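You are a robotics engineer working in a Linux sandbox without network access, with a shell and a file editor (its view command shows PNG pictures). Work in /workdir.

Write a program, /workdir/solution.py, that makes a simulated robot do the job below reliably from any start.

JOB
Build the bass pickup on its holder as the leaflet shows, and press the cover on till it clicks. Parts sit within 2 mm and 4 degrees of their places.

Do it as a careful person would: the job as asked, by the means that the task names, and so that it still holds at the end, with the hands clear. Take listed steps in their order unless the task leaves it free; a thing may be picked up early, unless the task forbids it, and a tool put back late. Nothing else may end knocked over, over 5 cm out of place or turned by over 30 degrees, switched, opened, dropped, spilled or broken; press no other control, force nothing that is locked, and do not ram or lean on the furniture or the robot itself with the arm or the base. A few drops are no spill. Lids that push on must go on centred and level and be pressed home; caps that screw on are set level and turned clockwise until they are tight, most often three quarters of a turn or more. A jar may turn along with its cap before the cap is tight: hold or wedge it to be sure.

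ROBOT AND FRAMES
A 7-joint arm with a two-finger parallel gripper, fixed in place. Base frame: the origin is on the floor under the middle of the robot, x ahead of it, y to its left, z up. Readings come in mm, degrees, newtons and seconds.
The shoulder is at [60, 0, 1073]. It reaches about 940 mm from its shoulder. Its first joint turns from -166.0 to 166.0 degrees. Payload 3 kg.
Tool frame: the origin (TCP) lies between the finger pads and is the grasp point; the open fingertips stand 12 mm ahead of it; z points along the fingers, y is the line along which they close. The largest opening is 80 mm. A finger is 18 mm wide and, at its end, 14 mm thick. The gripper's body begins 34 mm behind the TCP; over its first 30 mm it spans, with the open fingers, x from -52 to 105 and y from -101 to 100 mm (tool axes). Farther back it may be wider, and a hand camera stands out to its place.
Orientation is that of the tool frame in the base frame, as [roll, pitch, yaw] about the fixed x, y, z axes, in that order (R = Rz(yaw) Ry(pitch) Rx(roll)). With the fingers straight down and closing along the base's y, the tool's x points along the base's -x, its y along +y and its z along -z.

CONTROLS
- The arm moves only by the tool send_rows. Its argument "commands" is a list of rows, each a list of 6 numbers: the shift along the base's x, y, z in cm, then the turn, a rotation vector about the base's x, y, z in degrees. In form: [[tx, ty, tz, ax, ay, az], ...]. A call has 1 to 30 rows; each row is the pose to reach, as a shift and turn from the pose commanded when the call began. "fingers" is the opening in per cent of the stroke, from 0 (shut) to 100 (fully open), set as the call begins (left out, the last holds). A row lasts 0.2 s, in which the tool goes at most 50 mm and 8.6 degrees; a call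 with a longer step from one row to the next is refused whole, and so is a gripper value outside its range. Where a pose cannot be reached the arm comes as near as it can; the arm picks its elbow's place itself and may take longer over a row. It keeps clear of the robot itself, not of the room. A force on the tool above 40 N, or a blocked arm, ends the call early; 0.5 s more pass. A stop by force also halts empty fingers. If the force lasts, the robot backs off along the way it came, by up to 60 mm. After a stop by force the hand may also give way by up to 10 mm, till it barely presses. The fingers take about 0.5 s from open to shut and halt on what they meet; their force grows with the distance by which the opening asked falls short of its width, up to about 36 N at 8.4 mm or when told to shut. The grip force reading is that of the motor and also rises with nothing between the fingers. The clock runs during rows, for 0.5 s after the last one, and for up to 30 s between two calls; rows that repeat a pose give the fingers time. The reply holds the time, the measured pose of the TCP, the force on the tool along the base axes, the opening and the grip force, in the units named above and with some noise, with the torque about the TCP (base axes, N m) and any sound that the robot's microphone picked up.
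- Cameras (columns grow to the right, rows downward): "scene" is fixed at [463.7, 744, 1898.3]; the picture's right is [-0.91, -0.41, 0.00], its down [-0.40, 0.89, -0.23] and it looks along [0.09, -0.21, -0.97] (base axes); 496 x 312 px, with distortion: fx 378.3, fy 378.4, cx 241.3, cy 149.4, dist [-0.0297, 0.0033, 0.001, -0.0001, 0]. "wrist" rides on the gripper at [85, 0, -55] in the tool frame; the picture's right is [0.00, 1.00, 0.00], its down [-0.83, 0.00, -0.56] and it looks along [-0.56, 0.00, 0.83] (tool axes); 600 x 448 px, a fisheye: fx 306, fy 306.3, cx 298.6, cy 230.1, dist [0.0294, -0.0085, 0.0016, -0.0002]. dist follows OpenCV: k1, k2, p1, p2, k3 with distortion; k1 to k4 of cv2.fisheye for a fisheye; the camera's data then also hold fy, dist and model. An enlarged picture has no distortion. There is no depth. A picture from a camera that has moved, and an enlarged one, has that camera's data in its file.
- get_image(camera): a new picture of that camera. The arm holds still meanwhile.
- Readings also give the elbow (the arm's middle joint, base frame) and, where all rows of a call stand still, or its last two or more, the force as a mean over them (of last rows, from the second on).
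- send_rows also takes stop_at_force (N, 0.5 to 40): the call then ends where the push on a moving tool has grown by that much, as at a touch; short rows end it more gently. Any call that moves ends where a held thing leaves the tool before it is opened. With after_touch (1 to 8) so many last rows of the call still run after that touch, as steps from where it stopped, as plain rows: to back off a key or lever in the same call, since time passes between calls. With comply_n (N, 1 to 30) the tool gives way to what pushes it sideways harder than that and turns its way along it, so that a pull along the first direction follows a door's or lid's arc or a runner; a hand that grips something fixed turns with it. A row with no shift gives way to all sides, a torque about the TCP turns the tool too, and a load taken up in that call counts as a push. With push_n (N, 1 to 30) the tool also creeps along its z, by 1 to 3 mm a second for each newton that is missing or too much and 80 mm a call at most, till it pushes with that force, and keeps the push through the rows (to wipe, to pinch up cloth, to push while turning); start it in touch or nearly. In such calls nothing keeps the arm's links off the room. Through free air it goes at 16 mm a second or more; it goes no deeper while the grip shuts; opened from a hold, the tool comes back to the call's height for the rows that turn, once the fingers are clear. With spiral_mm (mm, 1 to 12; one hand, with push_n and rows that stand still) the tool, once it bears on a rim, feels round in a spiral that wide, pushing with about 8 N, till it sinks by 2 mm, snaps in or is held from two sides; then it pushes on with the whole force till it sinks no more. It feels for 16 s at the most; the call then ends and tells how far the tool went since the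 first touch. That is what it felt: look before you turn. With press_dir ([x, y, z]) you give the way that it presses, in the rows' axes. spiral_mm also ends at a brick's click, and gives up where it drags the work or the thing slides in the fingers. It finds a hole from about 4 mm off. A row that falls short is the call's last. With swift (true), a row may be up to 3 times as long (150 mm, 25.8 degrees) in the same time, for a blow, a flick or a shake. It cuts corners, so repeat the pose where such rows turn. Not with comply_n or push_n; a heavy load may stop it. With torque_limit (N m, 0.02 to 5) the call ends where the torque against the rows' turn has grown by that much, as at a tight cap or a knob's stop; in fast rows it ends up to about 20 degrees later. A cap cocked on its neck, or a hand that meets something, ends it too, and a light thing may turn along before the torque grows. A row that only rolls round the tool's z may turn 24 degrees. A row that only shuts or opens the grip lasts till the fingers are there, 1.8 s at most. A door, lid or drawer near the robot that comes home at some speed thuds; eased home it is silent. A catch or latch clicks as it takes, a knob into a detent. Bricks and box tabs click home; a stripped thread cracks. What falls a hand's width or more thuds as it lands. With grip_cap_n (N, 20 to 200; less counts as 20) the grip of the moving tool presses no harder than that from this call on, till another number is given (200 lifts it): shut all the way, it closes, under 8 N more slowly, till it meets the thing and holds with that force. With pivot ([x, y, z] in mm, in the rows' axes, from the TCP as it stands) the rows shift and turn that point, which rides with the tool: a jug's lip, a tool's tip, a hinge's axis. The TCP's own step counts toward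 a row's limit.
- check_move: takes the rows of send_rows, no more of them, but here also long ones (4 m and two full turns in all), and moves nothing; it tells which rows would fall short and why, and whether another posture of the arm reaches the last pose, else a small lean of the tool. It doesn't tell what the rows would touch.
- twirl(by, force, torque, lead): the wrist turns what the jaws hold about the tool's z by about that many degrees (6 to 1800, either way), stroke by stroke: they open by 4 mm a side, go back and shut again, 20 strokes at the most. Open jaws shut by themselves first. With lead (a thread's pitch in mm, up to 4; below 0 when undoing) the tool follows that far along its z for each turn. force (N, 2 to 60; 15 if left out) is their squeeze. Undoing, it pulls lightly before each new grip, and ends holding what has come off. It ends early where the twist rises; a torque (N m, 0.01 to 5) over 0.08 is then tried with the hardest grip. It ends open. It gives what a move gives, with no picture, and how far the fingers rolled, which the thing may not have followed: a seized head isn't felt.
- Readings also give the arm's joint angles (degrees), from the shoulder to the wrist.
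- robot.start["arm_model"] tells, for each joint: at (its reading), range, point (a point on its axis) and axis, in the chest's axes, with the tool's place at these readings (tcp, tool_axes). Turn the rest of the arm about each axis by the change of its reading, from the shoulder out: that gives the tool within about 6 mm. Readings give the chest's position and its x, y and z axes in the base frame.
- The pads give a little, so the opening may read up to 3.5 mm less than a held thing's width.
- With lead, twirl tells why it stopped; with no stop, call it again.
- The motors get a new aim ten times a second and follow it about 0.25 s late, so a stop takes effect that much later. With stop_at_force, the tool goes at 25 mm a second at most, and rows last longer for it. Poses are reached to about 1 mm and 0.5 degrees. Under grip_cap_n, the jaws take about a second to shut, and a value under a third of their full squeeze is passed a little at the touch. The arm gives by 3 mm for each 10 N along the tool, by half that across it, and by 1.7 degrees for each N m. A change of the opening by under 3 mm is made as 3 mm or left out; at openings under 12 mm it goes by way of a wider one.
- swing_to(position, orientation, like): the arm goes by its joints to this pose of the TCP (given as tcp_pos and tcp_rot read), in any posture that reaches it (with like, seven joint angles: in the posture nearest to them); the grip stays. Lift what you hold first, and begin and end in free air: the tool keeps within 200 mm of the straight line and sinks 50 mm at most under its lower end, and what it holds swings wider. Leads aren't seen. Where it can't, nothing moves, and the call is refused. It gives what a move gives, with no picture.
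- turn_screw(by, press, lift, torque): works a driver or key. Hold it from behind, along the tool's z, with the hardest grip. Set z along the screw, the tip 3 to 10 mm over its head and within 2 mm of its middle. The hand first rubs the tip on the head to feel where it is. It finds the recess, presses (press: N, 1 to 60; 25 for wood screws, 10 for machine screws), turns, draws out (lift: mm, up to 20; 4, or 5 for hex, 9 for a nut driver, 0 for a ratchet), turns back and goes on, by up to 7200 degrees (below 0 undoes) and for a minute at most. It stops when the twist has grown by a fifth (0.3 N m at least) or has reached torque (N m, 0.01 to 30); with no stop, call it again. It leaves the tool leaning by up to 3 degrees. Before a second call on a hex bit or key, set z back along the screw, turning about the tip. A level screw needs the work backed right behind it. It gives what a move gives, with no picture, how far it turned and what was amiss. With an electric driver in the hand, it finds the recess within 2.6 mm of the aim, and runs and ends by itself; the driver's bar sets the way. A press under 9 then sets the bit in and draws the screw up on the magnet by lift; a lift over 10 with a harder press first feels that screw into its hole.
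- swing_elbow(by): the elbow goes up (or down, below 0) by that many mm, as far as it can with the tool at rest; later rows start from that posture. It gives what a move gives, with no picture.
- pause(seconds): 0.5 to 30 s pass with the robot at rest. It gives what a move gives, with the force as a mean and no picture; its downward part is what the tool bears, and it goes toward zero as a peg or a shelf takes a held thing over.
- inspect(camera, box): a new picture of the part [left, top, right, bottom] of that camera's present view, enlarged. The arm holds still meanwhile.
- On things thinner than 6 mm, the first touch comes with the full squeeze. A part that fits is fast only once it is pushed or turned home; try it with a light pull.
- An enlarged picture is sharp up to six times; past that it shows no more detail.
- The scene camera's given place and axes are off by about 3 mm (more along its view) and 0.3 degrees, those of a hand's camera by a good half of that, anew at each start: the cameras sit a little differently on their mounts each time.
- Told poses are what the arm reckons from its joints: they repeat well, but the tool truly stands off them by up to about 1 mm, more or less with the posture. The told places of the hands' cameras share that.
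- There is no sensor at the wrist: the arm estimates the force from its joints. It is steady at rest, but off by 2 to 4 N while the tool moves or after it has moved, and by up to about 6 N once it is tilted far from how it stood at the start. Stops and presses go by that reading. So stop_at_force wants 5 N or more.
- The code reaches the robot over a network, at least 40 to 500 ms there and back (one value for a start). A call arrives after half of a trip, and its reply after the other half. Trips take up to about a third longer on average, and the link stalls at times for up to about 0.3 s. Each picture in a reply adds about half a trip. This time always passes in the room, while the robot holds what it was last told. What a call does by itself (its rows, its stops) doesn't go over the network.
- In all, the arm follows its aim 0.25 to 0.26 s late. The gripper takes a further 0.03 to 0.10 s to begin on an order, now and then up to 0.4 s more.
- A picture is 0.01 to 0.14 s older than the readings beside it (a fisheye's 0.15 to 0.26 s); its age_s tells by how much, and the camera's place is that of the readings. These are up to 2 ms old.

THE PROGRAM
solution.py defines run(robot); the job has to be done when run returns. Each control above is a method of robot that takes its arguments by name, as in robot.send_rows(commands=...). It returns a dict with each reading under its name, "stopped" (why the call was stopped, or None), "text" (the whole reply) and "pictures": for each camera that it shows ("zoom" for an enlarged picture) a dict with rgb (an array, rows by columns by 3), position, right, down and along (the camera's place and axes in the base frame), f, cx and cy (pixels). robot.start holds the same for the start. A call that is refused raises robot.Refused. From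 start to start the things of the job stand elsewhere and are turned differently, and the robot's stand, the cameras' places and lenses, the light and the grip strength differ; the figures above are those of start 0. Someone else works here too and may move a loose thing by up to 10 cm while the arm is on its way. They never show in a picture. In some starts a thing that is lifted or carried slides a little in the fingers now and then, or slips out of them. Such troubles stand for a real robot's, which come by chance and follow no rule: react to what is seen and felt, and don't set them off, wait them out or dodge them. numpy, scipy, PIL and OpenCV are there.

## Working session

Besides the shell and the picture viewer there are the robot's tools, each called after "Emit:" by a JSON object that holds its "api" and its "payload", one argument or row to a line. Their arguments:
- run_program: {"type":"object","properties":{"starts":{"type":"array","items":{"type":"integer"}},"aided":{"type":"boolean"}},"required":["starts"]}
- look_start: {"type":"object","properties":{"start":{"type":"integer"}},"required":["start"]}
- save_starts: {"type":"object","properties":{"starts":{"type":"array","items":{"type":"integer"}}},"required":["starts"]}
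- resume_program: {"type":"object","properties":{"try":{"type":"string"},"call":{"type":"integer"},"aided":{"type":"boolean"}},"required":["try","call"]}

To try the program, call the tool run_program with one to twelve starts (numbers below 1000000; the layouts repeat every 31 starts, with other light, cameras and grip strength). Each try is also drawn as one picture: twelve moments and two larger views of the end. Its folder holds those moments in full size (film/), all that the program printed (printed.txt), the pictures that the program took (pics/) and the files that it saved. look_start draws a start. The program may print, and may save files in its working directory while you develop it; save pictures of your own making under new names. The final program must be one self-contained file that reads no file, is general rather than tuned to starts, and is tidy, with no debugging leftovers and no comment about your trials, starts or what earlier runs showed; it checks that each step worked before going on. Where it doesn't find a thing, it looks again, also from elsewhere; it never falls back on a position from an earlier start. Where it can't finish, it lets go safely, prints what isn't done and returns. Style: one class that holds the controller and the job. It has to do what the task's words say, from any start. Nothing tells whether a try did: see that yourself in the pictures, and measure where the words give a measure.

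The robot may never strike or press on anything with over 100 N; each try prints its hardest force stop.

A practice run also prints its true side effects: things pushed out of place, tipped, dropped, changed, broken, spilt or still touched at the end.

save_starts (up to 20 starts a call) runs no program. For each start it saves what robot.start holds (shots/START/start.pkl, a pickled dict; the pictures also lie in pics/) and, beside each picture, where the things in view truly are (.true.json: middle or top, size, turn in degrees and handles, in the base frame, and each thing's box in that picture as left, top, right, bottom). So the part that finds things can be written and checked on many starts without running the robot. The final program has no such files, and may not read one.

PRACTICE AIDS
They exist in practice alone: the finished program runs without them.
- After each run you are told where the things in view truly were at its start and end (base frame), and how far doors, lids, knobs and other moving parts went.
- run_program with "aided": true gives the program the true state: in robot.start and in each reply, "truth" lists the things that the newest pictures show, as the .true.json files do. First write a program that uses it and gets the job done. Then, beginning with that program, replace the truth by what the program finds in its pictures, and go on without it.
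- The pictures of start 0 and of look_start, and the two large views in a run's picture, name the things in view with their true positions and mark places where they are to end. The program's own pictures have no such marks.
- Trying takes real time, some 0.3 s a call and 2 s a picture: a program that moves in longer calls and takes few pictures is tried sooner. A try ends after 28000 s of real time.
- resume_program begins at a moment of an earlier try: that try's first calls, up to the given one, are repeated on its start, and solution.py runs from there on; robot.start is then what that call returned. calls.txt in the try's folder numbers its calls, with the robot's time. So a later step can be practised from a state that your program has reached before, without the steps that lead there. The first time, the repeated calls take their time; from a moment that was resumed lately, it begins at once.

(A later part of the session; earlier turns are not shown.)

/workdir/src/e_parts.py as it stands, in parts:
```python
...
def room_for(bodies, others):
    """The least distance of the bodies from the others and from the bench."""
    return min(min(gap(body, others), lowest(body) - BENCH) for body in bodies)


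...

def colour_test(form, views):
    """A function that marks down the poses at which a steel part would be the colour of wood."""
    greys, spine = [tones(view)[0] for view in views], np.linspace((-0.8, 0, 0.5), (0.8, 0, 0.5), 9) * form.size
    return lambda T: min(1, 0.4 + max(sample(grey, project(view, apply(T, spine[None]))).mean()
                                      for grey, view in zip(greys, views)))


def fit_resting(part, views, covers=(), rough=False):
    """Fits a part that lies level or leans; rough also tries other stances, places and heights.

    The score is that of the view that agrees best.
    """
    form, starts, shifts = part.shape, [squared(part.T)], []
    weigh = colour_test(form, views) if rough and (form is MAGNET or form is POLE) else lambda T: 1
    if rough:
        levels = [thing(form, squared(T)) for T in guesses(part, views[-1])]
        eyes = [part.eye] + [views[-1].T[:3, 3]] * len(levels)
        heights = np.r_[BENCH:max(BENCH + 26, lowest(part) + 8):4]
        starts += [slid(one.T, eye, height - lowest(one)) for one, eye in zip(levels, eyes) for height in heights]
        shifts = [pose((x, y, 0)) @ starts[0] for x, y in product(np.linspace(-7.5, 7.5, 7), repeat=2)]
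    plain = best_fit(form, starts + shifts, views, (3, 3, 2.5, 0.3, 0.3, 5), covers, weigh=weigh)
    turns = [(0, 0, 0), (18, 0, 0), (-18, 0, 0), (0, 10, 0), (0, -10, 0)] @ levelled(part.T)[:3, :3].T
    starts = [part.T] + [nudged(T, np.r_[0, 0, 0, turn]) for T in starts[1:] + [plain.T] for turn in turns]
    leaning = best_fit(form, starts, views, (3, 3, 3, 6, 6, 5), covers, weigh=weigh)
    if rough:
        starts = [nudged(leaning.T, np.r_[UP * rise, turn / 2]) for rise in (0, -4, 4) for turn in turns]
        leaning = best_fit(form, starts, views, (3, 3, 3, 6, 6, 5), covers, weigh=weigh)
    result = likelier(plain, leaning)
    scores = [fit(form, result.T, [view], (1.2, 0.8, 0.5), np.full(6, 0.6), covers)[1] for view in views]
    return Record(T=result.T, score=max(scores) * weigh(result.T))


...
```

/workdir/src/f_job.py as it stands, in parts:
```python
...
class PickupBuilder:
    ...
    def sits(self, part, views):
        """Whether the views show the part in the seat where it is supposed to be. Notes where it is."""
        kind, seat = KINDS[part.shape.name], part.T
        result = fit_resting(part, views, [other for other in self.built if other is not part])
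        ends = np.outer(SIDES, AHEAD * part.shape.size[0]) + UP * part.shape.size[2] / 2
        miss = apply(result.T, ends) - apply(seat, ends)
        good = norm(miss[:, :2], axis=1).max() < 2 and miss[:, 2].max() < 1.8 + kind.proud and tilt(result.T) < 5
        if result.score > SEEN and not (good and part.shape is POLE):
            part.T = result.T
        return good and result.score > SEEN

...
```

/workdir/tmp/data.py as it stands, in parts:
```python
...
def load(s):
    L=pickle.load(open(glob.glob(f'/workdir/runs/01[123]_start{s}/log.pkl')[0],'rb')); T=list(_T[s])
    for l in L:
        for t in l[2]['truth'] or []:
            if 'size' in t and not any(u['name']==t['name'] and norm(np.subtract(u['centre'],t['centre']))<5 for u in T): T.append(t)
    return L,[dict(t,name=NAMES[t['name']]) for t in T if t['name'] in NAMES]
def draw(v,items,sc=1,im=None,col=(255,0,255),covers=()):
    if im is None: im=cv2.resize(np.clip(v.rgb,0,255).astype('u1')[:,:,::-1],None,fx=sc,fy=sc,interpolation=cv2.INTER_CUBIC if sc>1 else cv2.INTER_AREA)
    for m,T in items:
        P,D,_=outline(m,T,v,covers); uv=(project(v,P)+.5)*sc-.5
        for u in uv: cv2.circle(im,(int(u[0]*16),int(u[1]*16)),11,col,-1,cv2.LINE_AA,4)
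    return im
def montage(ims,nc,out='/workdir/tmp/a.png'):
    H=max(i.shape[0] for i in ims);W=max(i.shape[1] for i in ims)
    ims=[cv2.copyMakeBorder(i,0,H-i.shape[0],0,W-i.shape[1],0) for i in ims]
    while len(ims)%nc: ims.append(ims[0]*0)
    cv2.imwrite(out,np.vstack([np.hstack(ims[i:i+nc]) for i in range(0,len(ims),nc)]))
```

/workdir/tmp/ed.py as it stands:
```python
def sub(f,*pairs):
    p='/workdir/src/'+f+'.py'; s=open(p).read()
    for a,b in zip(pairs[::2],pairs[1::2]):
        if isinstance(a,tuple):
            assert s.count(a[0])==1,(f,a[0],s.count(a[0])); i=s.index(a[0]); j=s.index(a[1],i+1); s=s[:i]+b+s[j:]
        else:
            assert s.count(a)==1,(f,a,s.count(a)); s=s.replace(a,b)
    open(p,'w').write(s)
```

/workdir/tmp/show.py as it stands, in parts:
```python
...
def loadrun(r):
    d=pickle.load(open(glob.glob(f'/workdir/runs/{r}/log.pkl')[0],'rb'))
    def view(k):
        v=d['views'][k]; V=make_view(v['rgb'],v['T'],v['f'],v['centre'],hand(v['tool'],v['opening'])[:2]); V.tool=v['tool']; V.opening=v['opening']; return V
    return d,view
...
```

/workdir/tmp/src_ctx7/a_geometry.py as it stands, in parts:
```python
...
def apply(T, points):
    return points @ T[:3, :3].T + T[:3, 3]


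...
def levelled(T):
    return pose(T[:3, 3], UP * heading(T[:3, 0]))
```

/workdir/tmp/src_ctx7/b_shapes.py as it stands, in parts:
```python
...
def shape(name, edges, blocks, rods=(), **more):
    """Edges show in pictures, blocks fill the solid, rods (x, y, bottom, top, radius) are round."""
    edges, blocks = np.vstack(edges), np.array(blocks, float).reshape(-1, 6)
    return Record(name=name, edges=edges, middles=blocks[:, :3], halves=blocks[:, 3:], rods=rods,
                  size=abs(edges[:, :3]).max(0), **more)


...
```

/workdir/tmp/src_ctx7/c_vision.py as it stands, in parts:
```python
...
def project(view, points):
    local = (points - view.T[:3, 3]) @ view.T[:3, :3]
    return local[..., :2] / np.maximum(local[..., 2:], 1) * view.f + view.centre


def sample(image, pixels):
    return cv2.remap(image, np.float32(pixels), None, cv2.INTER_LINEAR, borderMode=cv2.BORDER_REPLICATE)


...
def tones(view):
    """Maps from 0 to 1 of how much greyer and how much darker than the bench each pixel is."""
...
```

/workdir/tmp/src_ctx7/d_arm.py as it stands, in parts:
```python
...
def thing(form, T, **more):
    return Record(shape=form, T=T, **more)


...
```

```bash
cd /workdir/tmp && cat t12.py; python - <<'E'
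from ed import sub
sub('e_parts',
('def colour_test(form, views):','def fit_resting'),
'''def plausibility(form, views, others):
    """A function that marks down poses at which a part would float, lie in a fixture, or be steel that looks wooden."""
    fixtures = [other for other in others if other.shape.name not in KINDS]
    greys, spine = [tones(view)[0] for view in views], np.linspace((-0.8, 0, 0.5), (0.8, 0, 0.5), 9) * form.size

    def weigh(T):
        part = [thing(form, T)]
        rests = room_for(part, fixtures) > -3 and room_for(part, others) < 3.5
        steel = max(sample(grey, project(view, apply(T, spine[None]))).mean() for grey, view in zip(greys, views))
        return (1 if rests else 0.65) * (min(1, 0.4 + steel) if form is MAGNET or form is POLE else 1)

    return weigh


''',
'''    weigh = colour_test(form, views) if rough and (form is MAGNET or form is POLE) else lambda T: 1
''','''    weigh = plausibility(form, views, covers) if rough else lambda T: 1
''')
sub('f_job','''            part.T = result.T
        return good''','''            part.T = levelled(result.T) if good else result.T
        return good''')
E
```

```text
from show import *
from multiprocessing import Pool
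cv2.setNumThreads(1)
NM={'baseplate':'pickup baseplate','magnet':'bar magnet','coil':'wound coil','pole piece':'pole piece','cover':'pickup cover'}
def cases(run):
    d,view=loadrun(run); return [(run,i) for i,f in enumerate(d['log']) if f.get('rough') and f['name'] in sys.argv[1].split(',')]
def one(c):
    run,i=c; d,view=loadrun(run); f=d['log'][i]; form=FORM[f['name']]; vs=[view(k) for k in f['views']]
    covers=[thing(FORM[n],T) for n,T in f['covers']]; part=thing(form,f['start'],eye=f['eye']); t=time.process_time()
    r=fit_resting(part,vs,covers,True)
    C=[np.array(t_['centre']) for t_ in d['views'][f['views'][-1]]['truth'] or [] if t_['name']==NM[form.name] and 'centre' in t_]
    e=lambda T:min([norm(middle(form,T)-x) for x in C],default=99)
    return c,form.name,f['score'],e(f['T']),r.score,e(r.T),tilt(r.T),e(f['start']),time.process_time()-t
if __name__=='__main__':
    cs=sum([cases(os.path.basename(r)) for pat in sys.argv[2:] for r in sorted(glob.glob(f'/workdir/runs/{pat}'))],[]); R=[]
    for r in Pool(2).imap(one,cs):
        R.append(r)
        if r[3]>2.9 or r[5]>2.9 or r[4]<KINDS[r[1]].sure: print(r[0],r[1],'old %.2f e%.1f new %.2f e%.1f t%.0f start%.0f %.0fs'%r[2:],flush=True)
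    print(len(R),'mean time',np.mean([r[-1] for r in R]))
```

```bash
cd /workdir/tmp && timeout 570 python t12.py "baseplate,magnet,pole piece,coil,cover" '036_start194' '036_start186' '036_start213' '036_start215' '031_start186'
```

```text
('036_start194', 10) magnet old 0.86 e17.2 new 0.73 e1.6 t0 start0 10s
('036_start194', 11) magnet old 0.75 e16.4 new 0.68 e0.7 t0 start1 10s
('036_start194', 66) pole piece old 0.57 e61.8 new 0.37 e59.1 t79 start51 11s
('036_start186', 43) pole piece old 0.49 e61.4 new 0.44 e62.3 t90 start53 10s
('036_start215', 7) magnet old 0.61 e17.4 new 0.28 e15.3 t0 start1 9s
('031_start186', 43) pole piece old 0.33 e92.2 new 0.21 e92.2 t90 start90 9s
('031_start186', 44) pole piece old 0.61 e156.7 new 0.61 e156.7 t105 start150 10s
('031_start186', 45) pole piece old 0.27 e186.7 new 0.27 e186.7 t90 start191 10s
('031_start186', 46) pole piece old 0.30 e154.7 new 0.20 e154.7 t90 start150 8s
('031_start186', 47) pole piece old 0.43 e120.7 new 0.27 e121.6 t90 start116 11s
('031_start186', 48) pole piece old 0.31 e188.0 new 0.34 e185.0 t88 start192 8s
('031_start186', 49) pole piece old 0.30 e187.2 new 0.27 e189.0 t90 start192 9s
('031_start186', 50) pole piece old 0.12 e109.6 new 0.11 e115.1 t90 start122 9s
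('031_start186', 51) pole piece old 0.39 e237.4 new 0.25 e237.4 t90 start228 7s
('031_start186', 52) pole piece old 0.42 e319.7 new 0.42 e319.7 t90 start319 8s
('031_start186', 53) pole piece old 0.13 e110.3 new 0.13 e110.3 t90 start113 10s
('031_start186', 54) pole piece old 0.12 e129.2 new 0.12 e132.7 t90 start138 11s
('031_start186', 55) pole piece old 0.74 e169.3 new 0.48 e169.3 t90 start163 8s
('031_start186', 56) pole piece old 0.36 e174.1 new 0.36 e174.1 t79 start167 9s
71 mean time 13.268619713901412
```

```bash
cd /workdir/tmp && grep -v "swing\|sent" ../runs/036_start215/log.txt | awk '$1>=105 && $1<=165' | cut -c1-190; python - <<'E'
from show import *
d,view=loadrun('036_start215'); f=d['log'][7]; ims=[]
for k in f['views']:
    v=view(k); im=draw(v,[(MAGNET,f['start'])],1.0); im=draw(v,[(MAGNET,f['T'])],1.0,im,(0,255,0)); ims.append(im)
montage(ims,2); print([t for t in d['views'][k]['truth'] if 'magnet' in t['name']])
E
```

```text
109  fit#6 rest base v[12] 0.54 [516.3 461.0 921.6 h179.8 t0.1] d [-0.   0.3  0.1 -0.2 -0.2  0.1] E [-1.3 -0.  -0.3]
109 SITS baseplate True
109 -- advance 1
109 plan st3 magnet ('[401.3 482.0 932.1 h-172.1 t160.0]', 'w', 12.5, 'p', 20, 0.6, 22.5)
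116  fit#7 rest magn v[13, 14] 0.61 [399.0 485.1 898.8 h6.7 t3.3] d [  1.8  -3.4 -18.2  -2.1  -2.6  -1.3] E [  1.6  -2.3 -17.2]
116 plan st4 magnet ('[413.5 486.3 913.3 h5.9 t162.5]', 'w', 12.5, 'p', 17, 4.5, 17.5)
140   feel left 0.1 F [1.7 1.7 0.6]
141  fit#8 rest magn v[14, 15] 0.60 [397.8 484.5 901.5 h6.7 t2.3] d [-1.2 -0.5  2.6 -0.2 -1.1  0.1] E [ -2.9   1.8 -14.5]
143   feel left -0.1 F [0.2 2.1 0.8]
146 TOOK magnet w 12.0
146 !! put_down magnet
152  fit#9 held magn v[16] 0.30 [445.6 361.5 940.9 h-80.2 t0.2] d [-0.1  0.1  0.1 -0.  -0.   0. ] E [ -4.5   0.4 -14.1]
154   stop [448.1 347.9 914.9] F [0.7 0.1 1.9] w 12.0 row 6: the force on the tool changed by as much as was asked
156   feel left 1.3 F [0.7 0.1 1.9]
160 -- advance 1
160 plan st5 magnet ('[446.0 361.6 915.1 h-80.2 t160.0]', 'w', 12.5, 'p', 20, 0.5, 22.5)
165  fit#10 rest magn v[17, 18] 0.76 [446.0 360.8 900.5 h-80.0 t0.0] d [ 0.8 -0.1  0.5  0.  -0.   0.2] E [ 0.2 -0.   0.5]
165 plan st6 magnet ('[446.0 360.9 915.6 h-80.0 t160.0]', 'w', 12.5, 'p', 20, 0.5, 22.5)
[{'name': 'bar magnet', 'centre': [401.0, 483.0, 919.0], 'size': [64.0, 12.0, 6.0], 'yaw': -169.0, 'tilt': 31, 'foot_top_z': [900.0, 939.0]}]
```

View /workdir/tmp/a.png

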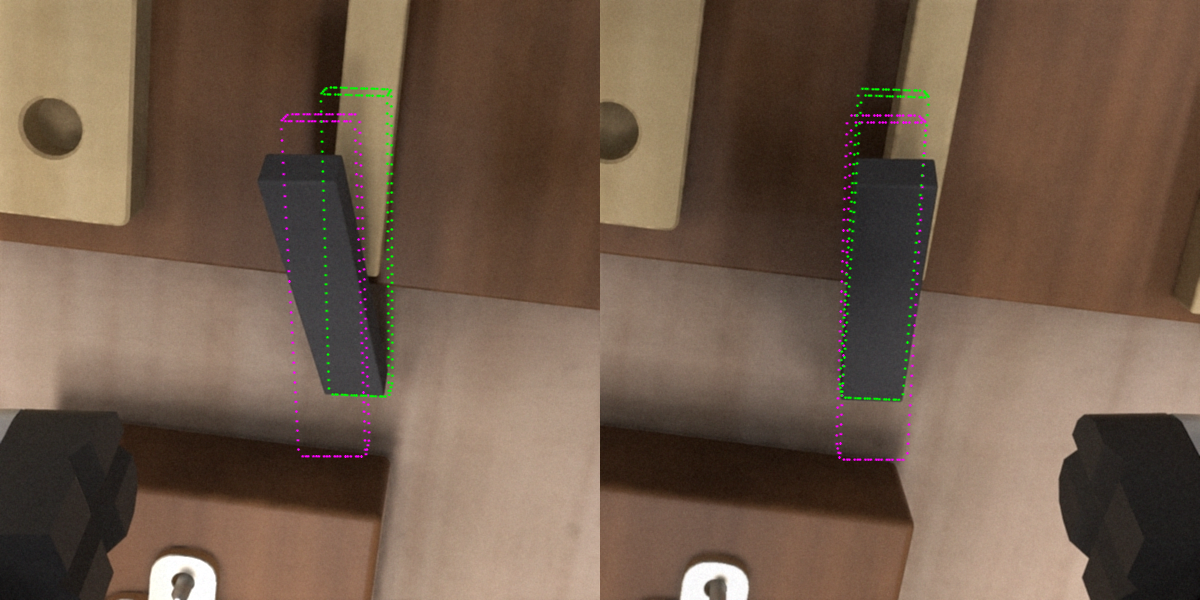

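```bash
cd /workdir/tmp && python - <<'E'
from show import *
for s in range(31):
    L,T=load(s); print(s,[(t['name'][:4],t.get('tilt'),int(t['centre'][2])) for t in T if t['name'] in KINDS and t.get('tilt',0)>6],end='; ')
E
```

```text
0 []; 1 []; 2 []; 3 [('base', 13, 919)]; 4 []; 5 []; 6 [('pole', 90, 905)]; 7 []; 8 [('base', 19, 913), ('pole', 90, 905)]; 9 [('base', 13, 917)]; 10 [('magn', 18, 919)]; 11 []; 12 [('magn', 21, 911)]; 13 []; 14 [('magn', 23, 915)]; 15 []; 16 []; 17 [('base', 9, 917)]; 18 [('base', 14, 918)]; 19 []; 20 [('base', 9, 915), ('pole', 90, 905)]; 21 []; 22 [('base', 13, 923)]; 23 []; 24 [('base', 17, 913)]; 25 [('magn', 17, 912)]; 26 []; 27 [('magn', 90, 906), ('pole', 90, 905)]; 28 [('magn', 90, 906)]; 29 [('magn', 31, 919)]; 30 [('base', 9, 921)]; 
```

```bash
cd /workdir/tmp && python - <<'E'
from ed import sub
sub('e_parts','''    turns = [(0, 0, 0), (18, 0, 0), (-18, 0, 0), (0, 10, 0), (0, -10, 0)] @ levelled(part.T)[:3, :3].T
''','''    turns = LEANS @ levelled(part.T)[:3, :3].T
''',
'''PITCHES = (''','''LEANS = [(0, 0, 0), (18, 0, 0), (-18, 0, 0), (0, 11, 0), (0, -11, 0), (0, 26, 0), (0, -26, 0)]
PITCHES = (''')
E
timeout 575 python t12.py "magnet" '036*' '031*' '029*' '028*'
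```

```text
('036_start194', 10) magnet old 0.86 e17.2 new 0.73 e1.6 t0 start0 17s
('036_start194', 11) magnet old 0.75 e16.4 new 0.68 e0.7 t0 start1 18s
('036_start215', 7) magnet old 0.61 e17.4 new 0.70 e1.3 t31 start1 12s
('029_start169', 7) magnet old 0.33 e8.7 new 0.69 e0.5 t23 start5 16s
('029_start173', 8) magnet old 0.50 e4.0 new 0.63 e1.0 t3 start2 16s
('028_start105', 7) magnet old 0.43 e26.0 new 0.70 e1.0 t20 start14 18s
('028_start106', 7) magnet old 0.75 e99.0 new 0.75 e99.0 t0 start99 18s
45 mean time 14.572544805288892
```

```bash
cd /workdir/runs && awk '$1>=186 && $1<=245' 036_start209/log.txt | cut -c1-330; grep -h "slipped" 0*/printed.txt | wc -l; grep -l "slipped" 0*/printed.txt; ls -d 02[2-9]* 03[016]* | wc -l; awk '$1>=60 && $1<=100' 028_start120/log.txt | cut -c1-200
```

```text
187   swing [421.0 547.2 955.2 h-171.8 t159.9] [53 34  0 85 14 76 39] off [-0.  0.] room [50. 50.]
190   feel left 0.1 F [-0.4  0.9  1.7]
192  fit#15 rest coil v[20, 21] 0.55 [420.3 547.1 899.9 h-171.9 t0.0] d [-0.6 -0.1 -0.2 -0.   0.1 -0. ] E [-0.3 -0.1 -0.3]
195   feel left -0.1 F [-2.5  1.4  2.1]
197   stop [421.7 546.8 970.9] F [-0.7  1.  -0.6] w 0.0 row 3: the held thing left the tool
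198 !! Trying again: the part slipped out of the fingers.
203   swing [550.8 439.9 1015.4 h180.0 t160.0] [38 33  0 78 12 85 35] off [-0.  1.] room [50. 50.]
206   swing [550.8 387.9 1015.4 h180.0 t160.0] [35 26  0 88 11 82 32] off [ 0. -0.] room [50. 50.]
207  fit#16 rest magn v[22, 23] 0.76 [488.5 414.1 923.6 h90.1 t0.0] d [-0.2  0.5 -0.7 -0.  -0.  -0. ] E [-0.5  0.9 -0.4]
207 SITS magnet True
210   swing [525.3 414.7 1075.3 h-137.2 t168.2] [41 20  0 89  4 82 -3] off [-1.  1.] room [50. 50.]
212   swing [496.4 436.7 1137.5 h-96.0 t173.3] [ 46  14   0  89  -4  82 -37] off [-2.  2.] room [50. 50.]
214   swing [463.9 452.9 1201.9 h-55.5 t168.6] [ 52   8   0  90 -11  82 -71] off [-7.  7.] room [50. 50.]
215   swing [428.2 462.2 1268.1 h-15.1 t160.0] [  58    2    0   90  -19   82 -106] off [-11.  11.] room [50. 50.]
220 survey v24 cove[548.0 600.2 900.0 h94.5 t0.1]0.31 pole[389.3 458.7 900.0 h0.0 t0.0]0.37 pole[603.0 442.3 900.0 h0.0 t0.0]0.35 pole[567.0 461.3 900.0 h-0.0 t0.0]0.25 pole[544.9 382.4 900.0 h-0.0 t0.0]0.20 coil[420.5 546.7 900.0 h8.1 t0.1]0.32
220 -- advance 2
220 plan st8 coil ('[419.2 546.6 915.1 h8.1 t160.0]', 'w', 25, 'p', 20, 0.7, 35)
228   swing [446.7 509.8 1118.8 h-3.8 t159.0] [  52    9    6  103  -23   60 -108] off [-6.  7.] room [50. 50.]
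229   swing [422.8 520.8 970.1 h8.1 t160.0] [  57   16    0  116  -26   37 -112] off [-2.  2.] room [50. 50.]
231   swing [415.5 572.3 970.1 h8.1 t160.0] [  61   23    0  107  -25   41 -110] off [-4.  4.] room [50. 50.]
232  fit#17 rest coil v[28, 29] 0.58 [419.4 547.1 899.8 h8.0 t0.1] d [-1.1  0.5 -0.3  0.1  0.1 -0. ] E [ 0.4  0.  -0.5]
232 plan st9 coil ('[418.1 546.9 914.8 h8.0 t160.1]', 'w', 25, 'p', 20, 0.5, 35)
4
020_start120/printed.txt
028_start120/printed.txt
030_start205/printed.txt
036_start209/printed.txt
48
62 TOOK baseplate w 15.8
62   stop [539.6 484.8 966.9] F [ 1.5  2.5 -0.1] w 0.0 ing left the tool
63 !! Trying again: the part slipped out of the fingers.
70   swing [422.9 455.5 1268.9 h75.1 t160.0] [ 133  -27  -68  102  -23   69 -187] off [ 7. -1.] room [50. 50.]
74 survey v10 cove[770.2 598.5 900.1 h144.9 t0.1]0.30 pole[399.7 381.3 900.0 h-0.0 t0.0]0.33 pole[381.8 556.0 909.0 h-0.0 t0.0]0.20 pole[598.0 533.3 900.0 h-0.0 t0.0]0.10 pole[477.5 461.1 900.0 h-0.0 
74 -- advance 0
74 plan st4 baseplate ('[449.4 673.6 916.0 h0.1 t170.0]', 'w', 16.9, 'p', 10, 1.9, 26.9)
84   swing [449.5 647.6 971.0 h0.1 t170.0] [  75   42  -20   75    5   60 -122] off [-1.  2.] room [50. 50.]
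87   swing [449.4 699.6 970.9 h0.1 t170.0] [  73   56  -20   52    8   70 -121] off [-2.  4.] room [32. 26.]
88  fit#2 rest base v[14, 15] 0.30 [489.3 672.5 899.3 h0.1 t0.0] d [17.9 -1.2 -0.8  0.  -0.  -0.1] E [-38.8 231.7  -0.6]
88 !! Trying again: the baseplate is not where it was.
95    sent [ 0.   0.  24.1] err [-0.2  0.2  0.1] q [  71   54  -16   49    4   73 -120] room 25 F [0.9 2.  1.3]
```

```bash
cd /workdir; ls; wc -l src/*.py; ls tmp | head -80
```

```text
pics
runs
shots
solution.py
src
start0
tmp
   68 src/a_geometry.py
  165 src/b_shapes.py
  224 src/c_vision.py
  124 src/d_arm.py
  277 src/e_parts.py
  690 src/f_job.py
 1548 total
__pycache__
a.png
b.png
ba.pkl
ba.py
c.png
cand.pkl
d.png
data.py
dev.py
ed.py
fing.py
fing2.py
fix.pkl
kin.py
leaf.py
leaf2.py
loose0.pkl
loose1.pkl
loose10.pkl
loose11.pkl
loose12.pkl
loose14.pkl
loose15.pkl
loose16.pkl
loose17.pkl
loose18.pkl
loose19.pkl
loose2.pkl
loose20.pkl
loose21.pkl
loose22.pkl
loose23.pkl
loose24.pkl
loose25.pkl
loose26.pkl
loose27.pkl
loose28.pkl
loose29.pkl
loose3.pkl
loose30.pkl
loose4.pkl
loose5.pkl
loose6.pkl
loose7.pkl
loose8.pkl
loose9.pkl
m1.py
m_scene0.png
m_scene1.png
m_scene2.png
m_scene3.png
m_wrist0.png
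m_wrist1.png
mk.py
mont.py
ortho.py
ov.py
poles.pkl
s1.txt
s2.txt
show.py
solution_wrap.py
src_ctx3
src_ctx4
src_ctx5
src_ctx6
src_ctx7
st1.py
st2.py
sv.py
sv2.py
sv3.py
sv4.py
t1.py
t10.py
t11.py
t12.py
t13.py
t14.py
```

```bash
cd /workdir; cat src/a_geometry.py src/b_shapes.py
```

```text
"""Builds a bass pickup on its holder: baseplate, magnet, coil, four pole pieces, cover.

Units are mm, degrees and newtons. A pose is a 4 x 4 matrix in the robot's base frame.
"""
import re
from contextlib import suppress
from functools import cache
from heapq import heappop, heappush
from itertools import chain, cycle, islice, product
from types import SimpleNamespace as Record

import cv2
import numpy as np
from numpy.linalg import inv, norm
from scipy.spatial.transform import Rotation

BENCH = 900.0
AHEAD, LEFT, UP = np.eye(3)
SIDES = (1, -1)


# ---------------------------------------------------------------- geometry

def unit(v):
    return v / np.maximum(norm(v, axis=-1, keepdims=True), 1e-12)


def pose(place=(0, 0, 0), turn=(0, 0, 0)):
    """The pose with this place and this rotation vector."""
    T = np.eye(4)
    T[:3, :3] = Rotation.from_rotvec(turn, degrees=True).as_matrix()
    T[:3, 3] = place
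    return T


def apply(T, points):
    return points @ T[:3, :3].T + T[:3, 3]


def nudged(T, step):
    """T shifted by step[:3] and turned about its own origin by step[3:], in base axes."""
    moved = pose(turn=step[3:]) @ T
    moved[:3, 3] = T[:3, 3] + step[:3]
    return moved


def step_between(A, B):
    """The step with which nudged(A, step) is B."""
    turn = Rotation.from_matrix(B[:3, :3] @ A[:3, :3].T).as_rotvec(degrees=True)
    return np.r_[B[:3, 3] - A[:3, 3], turn]


def raised(T, height):
    return pose(UP * height) @ T


def tilt(T):
    return np.degrees(np.arccos(np.clip(T[2, 2], -1, 1)))


def heading(v):
    return np.degrees(np.arctan2(v[1], v[0]))


def levelled(T):
    return pose(T[:3, 3], UP * heading(T[:3, 0]))


# ---------------------------------------------------------------- shapes
# An edge is a row of sample points: place, direction, and the normals of its two faces.
# A shape has its origin in the middle of its underside and its length along x.

def line(a, b, normal, other_normal, step=2.0):
    a, b = np.array(a, float), np.array(b, float)
    count = max(2, round(norm(b - a) / step))
    places = a + (np.arange(count)[:, None] + 0.5) / count * (b - a)
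    return np.c_[places, np.tile(np.r_[unit(b - a), normal, other_normal], (count, 1))]


def arc(centre, radius, up=1, out=1, span=(0, 360), step=1.5):
    first, last = np.radians(span)
    count = max(2, round((last - first) * radius / step))
    angles = first + (last - first) * (np.arange(count) + 0.5) / count
    spokes = np.c_[np.cos(angles), np.sin(angles), 0 * angles]
    return np.c_[centre + radius * spokes, np.cross(UP, spokes),
                 np.tile(UP * up, (count, 1)), spokes * out]


def rim(centre, hx, hy, radius=0.4, up=1, step=2.0):
    """The edge round a level rectangle with rounded corners."""
    x, y, edges = hx - radius, hy - radius, []
    for s in SIDES:
        if x > 1:
            edges.append(line((-x, s * hy, 0), (x, s * hy, 0), UP * up, LEFT * s, step))
        if y > 1:
            edges.append(line((s * hx, -y, 0), (s * hx, y, 0), UP * up, AHEAD * s, step))
    if radius > 2:
        for k, corner in enumerate([(x, y, 0), (-x, y, 0), (-x, -y, 0), (x, -y, 0)]):
            edges.append(arc(corner, radius, up, span=(90 * k, 90 * k + 90), step=step))
    return np.vstack(edges) + np.r_[centre, np.zeros(9)]


def block(x, y, hx, hy, bottom, top):
    return x, y, (bottom + top) / 2, hx, hy, (top - bottom) / 2


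def shape(name, edges, blocks, rods=(), **more):
    """Edges show in pictures, blocks fill the solid, rods (x, y, bottom, top, radius) are round."""
    edges, blocks = np.vstack(edges), np.array(blocks, float).reshape(-1, 6)
    return Record(name=name, edges=edges, middles=blocks[:, :3], halves=blocks[:, 3:], rods=rods,
                  size=abs(edges[:, :3]).max(0), **more)


def middle(form, T):
    return apply(T, UP * form.size[2] / 2)


def plate_shape():
    edges, blocks = [], [block(0, 0, 44.5, 16.5, 0, 2), block(0, 0, 56.5, 5, 0, 2)]
    for z, up in ((2, 1), (0, -1)):
        body, ears = rim((0, 0, z), 46.4, 16.5, 6.5, up), rim((0, 0, z), 58, 6.5, 5.4, up)
        edges += [body[abs(body[:, 1]) > 7.3], ears[abs(ears[:, 0]) > 47.4]]
    for s in SIDES:
        edges += [arc((s * 52, 0, 2), 2.15, out=-1, step=0.8), arc((s * 39, 0, 16.2), 0.67, step=0.8)]
        blocks.append(block(s * 39, 0, 1.2, 1.2, 2, 15.5))
        for x, y, hx, hy in ((33.35, 0, 0.75, 4), (21.8, 7.7, 5, 0.75), (21.8, -7.7, 5, 0.75)):
            edges.append(rim((s * x, y, 6.1), hx, hy, step=1.2))
            blocks.append(block(s * x, y, hx, hy, 2, 5.8))
    return shape("baseplate", edges, blocks, [(s * 39, 0, 2, 13, 1.5) for s in SIDES])


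def magnet_shape():
    edges = [rim((0, 0, 6), 32, 6.25), rim((0, 0, 0), 32, 6.25, up=-1)]
    edges += [line((32 * s, -6, z), (32 * s, 6, z), UP * up, AHEAD * s, 1) for s in SIDES for z, up in ((6, 1), (0, -1))]
    edges += [line((32 * s, 6.25 * t, 0), (32 * s, 6.25 * t, 6), AHEAD * s, LEFT * t, 1.5)
              for s, t in product(SIDES, SIDES)]
    return shape("magnet", edges, [block(0, 0, 32, 6.25, 0, 6)])


def coil_shape():
    edges = [rim((0, 0, z), 43, 12.5, 9.4, up) for z, up in ((13.5, 1), (12.6, -1), (0, -1))]
    edges += [arc((x, 0, 13.5), 5.05, out=-1) for x in POLE_PLACES]
    edges += [arc((s * 39, 0, 13.5), 1.97, out=-1, step=1) for s in SIDES]
    blocks = [block(0, 0, hx, hy, 0, 13.8) for hx, hy in ((34, 12.5), (40, 9.5), (43, 4))]
    return shape("coil", edges, blocks)


def pole_shape():
    edges = []
    for up, end in ((1, 19.05), (-1, 0)):
        face, waist = arc((0, 0, end), 4.05, up, step=0.8), arc((0, 0, end - up * 1.1), 4.74, up, step=0.9)
        face[:, 9:] = 0.85 * face[:, 9:] + 0.53 * face[:, 6:9]
        waist[:, 6:9] = 0.85 * waist[:, 9:] + 0.53 * waist[:, 6:9]
        edges += [face, waist]
    blocks = [block(0, 0, hx, hy, 0, 19.05) for hx, hy in ((3.7, 2), (2, 3.7))]
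    return shape("pole piece", edges, blocks, [(0, 0, 1.1, 18, 4.74)])


def cover_shape():
    edges = [rim((0, 0, 23.4), 45.4, 14.8, 5.95), rim((0, 0, 22.8), 46, 15.4, 6.55),
             rim((0, 0, 0), 46, 15.4, 6.55, up=-1)]
    edges += [arc((x, 0, 23.4), 5.2, out=-1) for x in POLE_PLACES]
    return shape("cover", edges, [block(0, 0, 41, 15.4, 0, 22.8), block(0, 0, 46, 10.5, 0, 22.8)])


def holder_shape():
    edges = [rim((0, 0, 21.3), 70, 36, 1.5, step=3), rim((0, 0, 0), 70, 36, 1.5, up=-1, step=3)]
    blocks = [block(0, 0, 70, 36, -20, 21.3)]
    for s, tab in zip(SIDES, CLAMP_TABS):
        edges += [tab[abs(tab[:, 1]) > 37], arc((s * 52, 0, 29.7), 0.58, step=0.4)]
        blocks += [block(0, s * 47, 11.2, 11.2, -20, 3), block(0, s * 47, 3.5, 3.5, -20, 6),
                   block(s * 52, 0, 1.2, 1.2, 21, 29)]
    return shape("holder", edges, blocks, [(s * 52, 0, 22.5, 26, 1.6) for s in SIDES])


def board_shape():
    slabs = [(0, 45, 105, 9), (67, 36, 32, 17), (-5.5, 40, 5, 17), (-65.5, 40, 5, 17)]
    edges = [rim((0, y, top), hx, hy, step=3) for y, hx, hy, top in slabs]
    return shape("parts board", edges, [block(0, y, hx, hy, -20, top) for y, hx, hy, top in slabs])


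def leaflet_shape():
    """A leaning sheet in its own plane, y up its face: border, grid and the darkest drawings."""
    edges = [rim((0, 155, 0), 210, 152, step=12), rim((151, 68.5, 0), 45, 23.5, step=6)]
    edges += [line((-202, y, 0), (202, y, 0), UP, UP, 16) for y in (143, 276)]
    edges += [line((x, 10, 0), (x, 276, 0), UP, UP, 16) for x in (-101, 0, 101)]
    for centre in ((-151.5, 208, 0), (50.5, 74, 0)):
        corners = np.add(centre, [(-45, 2, 0), (-21, 26, 0), (45, -1, 0), (21, -26, 0)])
        edges += [line(a, b, UP, UP, 6) for a, b in zip(corners, np.roll(corners, 1, 0))]
    return shape("leaflet", edges, [block(0, 155, 211, 153, -8, 0), block(0, 100, 200, 100, -170, 0)])


def solid(name, blocks, step):
    """A shape made of blocks alone."""
    edges = []
    for row in blocks:
        centre, half = np.array(row[:3]), np.array(row[3:])
        for axis, s, t in product(range(3), SIDES, SIDES):
            ends = centre + half * np.roll([(-1, s, t), (1, s, t)], axis, 1)
            edges += [line(*ends, UP, UP, step), np.c_[ends, np.zeros((2, 9))]]
    return shape(name, edges, blocks)


@cache
def fingers_shape(opening, stroke=0):
    """Both fingers in the tool's frame, with the room they sweep in closing by stroke."""
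    steps = ((8.8, -stroke / 2, 14.3, -6, 12), (10, 9, 20, -15, -6), (11, 11, 26, -37, -15))
    return solid("fingers", [block(0, s * (opening + inner + outer) / 2, hx, (outer - inner) / 2, back, front)
                             for s in SIDES for hx, inner, outer, back, front in steps], 4)


def pads_shape(opening):
    """The edges of the finger pads that the wrist camera sees."""
    ends = [((8.8, 9.27, -4.5), (8.8, 9.27, 7)), ((7, 8.25, -5.67), (-7, 8.25, -5.67)),
            ((6.56, 1, 11.2), (6.76, 9, 11.2)), ((-8.7, 0.7, -5.67), (-8.7, 7.5, -5.67)),
            ((8.8, 0.7, -5.67), (8.8, 9, -5.67)), ((8.8, -0.15, -5), (8.8, -0.15, 0)),
            ((-8.7, -0.15, -5), (-8.7, -0.15, 0))]
    edges = [line(*(np.array(pair) + LEFT * opening / 2) * (1, s, 1), AHEAD, AHEAD, 0.6)
             for pair in ends for s in SIDES]
    return shape("pads", edges, [block(0, 0, 0, 0, 0, 0)])


POLE_PLACES = (-28.5, -9.5, 9.5, 28.5)
CLAMP_TABS = [rim((0, s * 47, 3), 11.2, 11.2) for s in SIDES]
PLATE, MAGNET, COIL, POLE, COVER = plate_shape(), magnet_shape(), coil_shape(), pole_shape(), cover_shape()
HOLDER, BOARD, LEAFLET = holder_shape(), board_shape(), leaflet_shape()
PALM = solid("palm", [block(0, 0, 21, 101, -46, -35), block(0, 0, 31, 103, -105, -46),
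                      block(-27, 0, 27, 15, -85, -43)], 12)
CAMERA = solid("camera", [block(83, 0, 15, 14, -80, -51), block(103, 0, 5, 14, -80, -60),
                          block(55, 0, 30, 8, -100, -72)], 12)
LEAN = pose(turn=(60, 0, 0))
```

```bash
cd /workdir; cat src/c_vision.py
```

```text
# ---------------------------------------------------------------- vision

def make_view(rgb, T, f, centre, covers=()):
    """A pinhole picture; covers are things that hid parts of it."""
    opponent = np.float32([[0.33, 1.1, 0.55], [0.34, -1.1, 0.55], [0.33, 0, -1.1]])
    image = cv2.GaussianBlur(np.float32(rgb) @ opponent, (0, 0), 0.7)
    return Record(rgb=rgb, image=image, T=T, f=f, centre=np.array(centre), covers=list(covers))


def camera_pose(picture):
    axes = np.transpose([picture["right"], picture["down"], picture["along"]])
    return pose(picture["position"], Rotation.from_matrix(axes).as_rotvec(degrees=True))


def project(view, points):
    local = (points - view.T[:3, 3]) @ view.T[:3, :3]
    return local[..., :2] / np.maximum(local[..., 2:], 1) * view.f + view.centre


def sample(image, pixels):
    return cv2.remap(image, np.float32(pixels), None, cv2.INTER_LINEAR, borderMode=cv2.BORDER_REPLICATE)


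def inside(view, pixels, margin):
    return ((pixels > margin) & (pixels < np.array(view.rgb.shape[1::-1]) - 1 - margin)).all(-1)


def hidden(points, eye, form, shrink):
    """Which points the shape's blocks hide from the eye, all in the shape's frame."""
    rays = (eye - points + 1e-9)[:, None]
    mid = (form.middles - points[:, None]) / rays
    half = np.maximum(form.halves - shrink, 0) / abs(rays)
    enter, leave = (mid - half).max(2), (mid + half).min(2)
    return ((enter < leave) & (leave > 0) & (enter < 1)).any(1)


def unhidden(view, points, covers=()):
    seen = inside(view, project(view, points), 4)
    for cover in [*view.covers, *covers]:
        back = inv(cover.T)
        seen[seen] = ~hidden(apply(back, points[seen]), apply(back, view.T[:3, 3]), cover.shape, -0.5)
    return seen


def edges_facing(form, T, eye):
    """Places and directions of the edge points that the shape at T shows to the eye."""
    eye, edges = apply(inv(T), eye), [form.edges]
    for x, y, bottom, top, radius in form.rods:
        front = unit((eye - (x, y, 0)) * (1, 1, 0))
        for side in np.outer(SIDES, np.cross(UP, front) * radius):
            edges.append(line(side + (x, y, bottom), side + (x, y, top), front, front, 1.2))
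    places, along, normal, other = np.hsplit(np.vstack(edges), 4)
    rays = unit(eye - places)
    facing = np.sort([(normal * rays).sum(1), (other * rays).sum(1)], 0)
    blunt = abs((normal * other).sum(1) - 0.8) < 0.15
    shown = np.where(blunt, facing[0] * facing[1] < 0, facing[1] > 0.08)
    shown &= (abs((along * rays).sum(1)) < 0.97) & ~hidden(places + rays * 0.3, eye, form, 0.35)
    return apply(T, places[shown]), along[shown] @ T[:3, :3].T


def outline(form, T, view, covers=()):
    """Places and directions of the edge points that show in the view, and how many face it."""
    places, along = edges_facing(form, T, view.T[:3, 3])
    seen = unhidden(view, places, covers)
    return places[seen], along[seen], len(places)


def edges_near(view, places, along, reach):
    """For each edge point: the direction across it, offsets of picture edges, their strength, px/mm."""
    pixels = project(view, places)
    tangent = unit(project(view, places + along * 0.1) - pixels)
    across = unit(np.cross(along, places - view.T[:3, 3]))
    normal = tangent[:, ::-1] * (1, -1)
    scale = ((project(view, places + across * 0.1) - pixels) * normal).sum(1) * 10
    normal, scale = normal * np.sign(scale)[:, None], abs(scale)
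    span = max(reach * np.median(scale), 2)
    step = max(0.5, span / 12)
    steps = np.arange(-np.ceil(span / step) - 2, np.ceil(span / step) + 3) * step
    taps = np.arange(-2, 3) * np.clip(np.median(scale) * 0.3, 0.7, 2)
    probes = pixels[:, None] + normal[:, None] * steps[:, None]
    profile = np.mean([sample(view.image, probes + tangent[:, None] * tap) for tap in taps], 0)
    slope = norm(profile[:, 2:] - profile[:, :-2], axis=2) / (2 * step)
    before, peak, after = slope[:, :-2], slope[:, 1:-1], slope[:, 2:]
    shift = np.clip(0.5 * (before - after) / np.minimum(before - 2 * peak + after, -1e-6), -0.5, 0.5)
    strength = np.where((peak >= before) & (peak > after), peak ** 2 / (peak ** 2 + 9), 0)
    return across, (steps[2:-2] + step * shift) / scale[:, None], strength, scale


def fit(form, T, views, reaches, spread, covers=(), expected=None, frame=np.eye(4)):
    """Fits the shape's edges to the views. Returns the pose and the share of edges that agree.

    reaches: how far from the edges each round searches; spread: how far the pose may
    lie from the expected one, as shifts and turns along the frame's axes.
    """
    expected = T if expected is None else expected
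    axes = np.kron(np.eye(2), frame[:3, :3]) / spread
    stiffness = axes @ axes.T
    for reach in reaches:
        found, facing = [], 0
        for view in views:
            places, along, count = outline(form, T, view, covers)
            facing += count
            if len(places) > 5:
                across, offsets, strength, scale = edges_near(view, places, along, reach)
                levers = np.c_[across, np.radians(np.cross(places - T[:3, 3], across))]
                found.append((levers, offsets, strength, scale))
        if not found:
            return T, 0.0
        step, pull = np.zeros(6), stiffness @ step_between(T, expected)
        for softness in (0.6, 0.45, 0.3, 0.25):
            matrix, vector, agreement = stiffness, pull, []
            for levers, offsets, strength, scale in found:
                width = np.maximum(reach * softness, 0.6 / scale)
                weights = strength / (1 + ((offsets - (levers @ step)[:, None]) / width[:, None]) ** 2) ** 2
                best = np.arange(len(weights)), weights.argmax(1)
                agreement.append(weights[best])
                weighted = levers.T * (0.1 * weights[best] / width ** 2)
                matrix, vector = matrix + weighted @ levers, vector + weighted @ offsets[best]
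            step = np.linalg.solve(matrix, vector)
        T = nudged(T, step)
    agreement = np.concatenate(agreement)
    return T, float(agreement.sum() / max(len(agreement), 0.3 * facing))


def bird_view(views, frame, half_x, half_y, grain):
    """Joins views from one place, the widest first, into one that looks straight down on frame."""
    xs, ys = np.arange(-half_x, half_x, grain), np.arange(half_y, -half_y, -grain)
    ground = apply(frame, np.dstack([*np.meshgrid(xs, ys), np.zeros((len(ys), len(xs)))]))
    picture = None
    for view in views:
        pixels = project(view, ground)
        tile = sample(np.float32(view.rgb), pixels)
        border = np.minimum(pixels, np.array(view.rgb.shape[1::-1]) - 1 - pixels).min(2)
        if picture is None:
            picture = tile
        elif (border > 0).any():
            gain = np.median(((picture[..., 2] + 1) / (tile[..., 2] + 1))[border > 0])
            blend = np.float32(np.clip(border / 12, 0, 1))[..., None]
            picture += blend * (tile * gain - picture)
    eye = apply(inv(frame), views[0].T[:3, 3])
    centre = (eye[0] + half_x) / grain, (half_y - eye[1]) / grain
    return make_view(picture, frame @ pose(eye, (180, 0, 0)), eye[2] / grain, centre, views[0].covers)


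def edge_field(view, blur):
    """Edge density, whatever the contrast, as cosine and sine of twice the edges' angle."""
    dx, dy = (cv2.Sobel(view.image, -1, *order, scale=1 / 8) for order in ((1, 0), (0, 1)))
    xx, yy, xy = (dx * dx).sum(2), (dy * dy).sum(2), (dx * dy).sum(2)
    level = cv2.GaussianBlur(xx + yy, (0, 0), 2) + 6
    field = np.dstack([yy - xx, -2 * xy]) / level[..., None]
    return cv2.GaussianBlur(field, (0, 0), blur) * blur / 2


def propose(form, stance, view, grain, turns, count):
    """Where in a bird view the shape, posed as stance over the bench, matches best."""
    height = view.T[2, 3] - BENCH
    stride = grain * view.f / height
    field = edge_field(view, 0.8 * stride)
    rows, columns = (np.array(field.shape[:2]) / stride).astype(int)
    places, along = edges_facing(form, stance, UP * 1e4)
    places, along = (a[::max(1, len(a) // 80)] for a in (places, along))
    pad = int(norm(places[:, :2], axis=1).max() / grain) + 2
    grid = np.dstack(np.meshgrid(np.arange(-pad, columns + pad), np.arange(-pad, rows + pad))) * stride
    levels, bins = np.round(places[:, 2] / 2) * 2, np.radians(np.arange(16) * 22.5)
    layers = {}
    for z in set(levels):
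        pixels = view.centre + (grid - view.centre) * height / (height - z)
        layer = cv2.remap(field, np.float32(pixels), None, cv2.INTER_LINEAR)
        layers[z] = [np.clip(layer @ np.float32([np.cos(a), np.sin(a)]), -0.2, 0.6) for a in bins]
    best, best_turn = np.full((rows, columns), -1e3, np.float32), np.zeros((rows, columns))
    for turn in turns:
        to_picture = view.T[:3, :2].T @ pose(turn=UP * turn)[:3, :3]
        shifts = np.round(places[:, :2] @ to_picture[:, :2].T / grain).astype(int) + pad
        kinds = np.round(heading(to_picture @ along.T) / 11.25).astype(int) % 16
        score = np.zeros_like(best)
        for (u, v), kind, z in zip(shifts, kinds, levels):
            score += layers[z][kind][v:v + rows, u:u + columns]
        best_turn[score > best] = turn
        best = np.maximum(best, score)
    found = []
    for _ in range(count):
        v, u = np.unravel_index(best.argmax(), best.shape)
        place = apply(view.T, np.r_[(np.array([u, v]) * stride - view.centre) / view.f, 1] * height)
        found.append((pose(place, UP * best_turn[v, u]) @ stance, best[v, u] / len(places)))
        cv2.circle(best, (int(u), int(v)), max(4, pad // 4), -1e3, -1)
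    return found


def match(form, poses, view, blur):
    """How well the edges of a flat shape match the view at each of many poses."""
    field, scores = edge_field(view, blur), []
    for some in np.array_split(np.float32(poses), len(poses) // 2000 + 1):
        turned = some[:, :3, :3].transpose(0, 2, 1)
        places = form.edges[:, :3] @ turned + some[:, None, :3, 3]
        pixels = project(view, places)
        x, y = unit(project(view, places + form.edges[:, 3:6] @ turned) - pixels).transpose(2, 0, 1)
        c, s = sample(field, pixels).transpose(2, 0, 1)
        agreement = np.clip(c * (x * x - y * y) + s * 2 * x * y, -0.2, 0.6)
        scores.append((agreement * inside(view, pixels, 2)).mean(1))
    return np.concatenate(scores)


def tones(view):
    """Maps from 0 to 1 of how much greyer and how much darker than the bench each pixel is."""
    colour = np.log(cv2.GaussianBlur(np.float32(view.rgb), (0, 0), 1.2) + 8)
    bright = colour[::4, ::4][colour[::4, ::4].mean(2) > np.median(colour[::4, ::4].mean(2))]
    colour -= np.median(bright, 0)
    grey = np.clip((colour[..., 2] - colour[..., 0]) / 0.14, 0, 1)
    return grey, np.clip((-colour.mean(2) - 0.4) / 0.3, 0, 1)


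def pixel_hull(view, points):
    return cv2.convexHull(np.int32(project(view, points)))


def contrast(form, T, view, tone):
    """How much more of the tone lies just within the shape's outline than round it."""
    places, along = edges_facing(form, T, T[:3, 3] + UP * 1e4)
    out = unit(np.cross(UP, along))
    out *= np.sign(((places - middle(form, T)) * out).sum(1))[:, None]
    within, around = sample(tone, project(view, np.array([places - 2.5 * out, places + 6 * out])))
    return within.mean() - around.mean()
```

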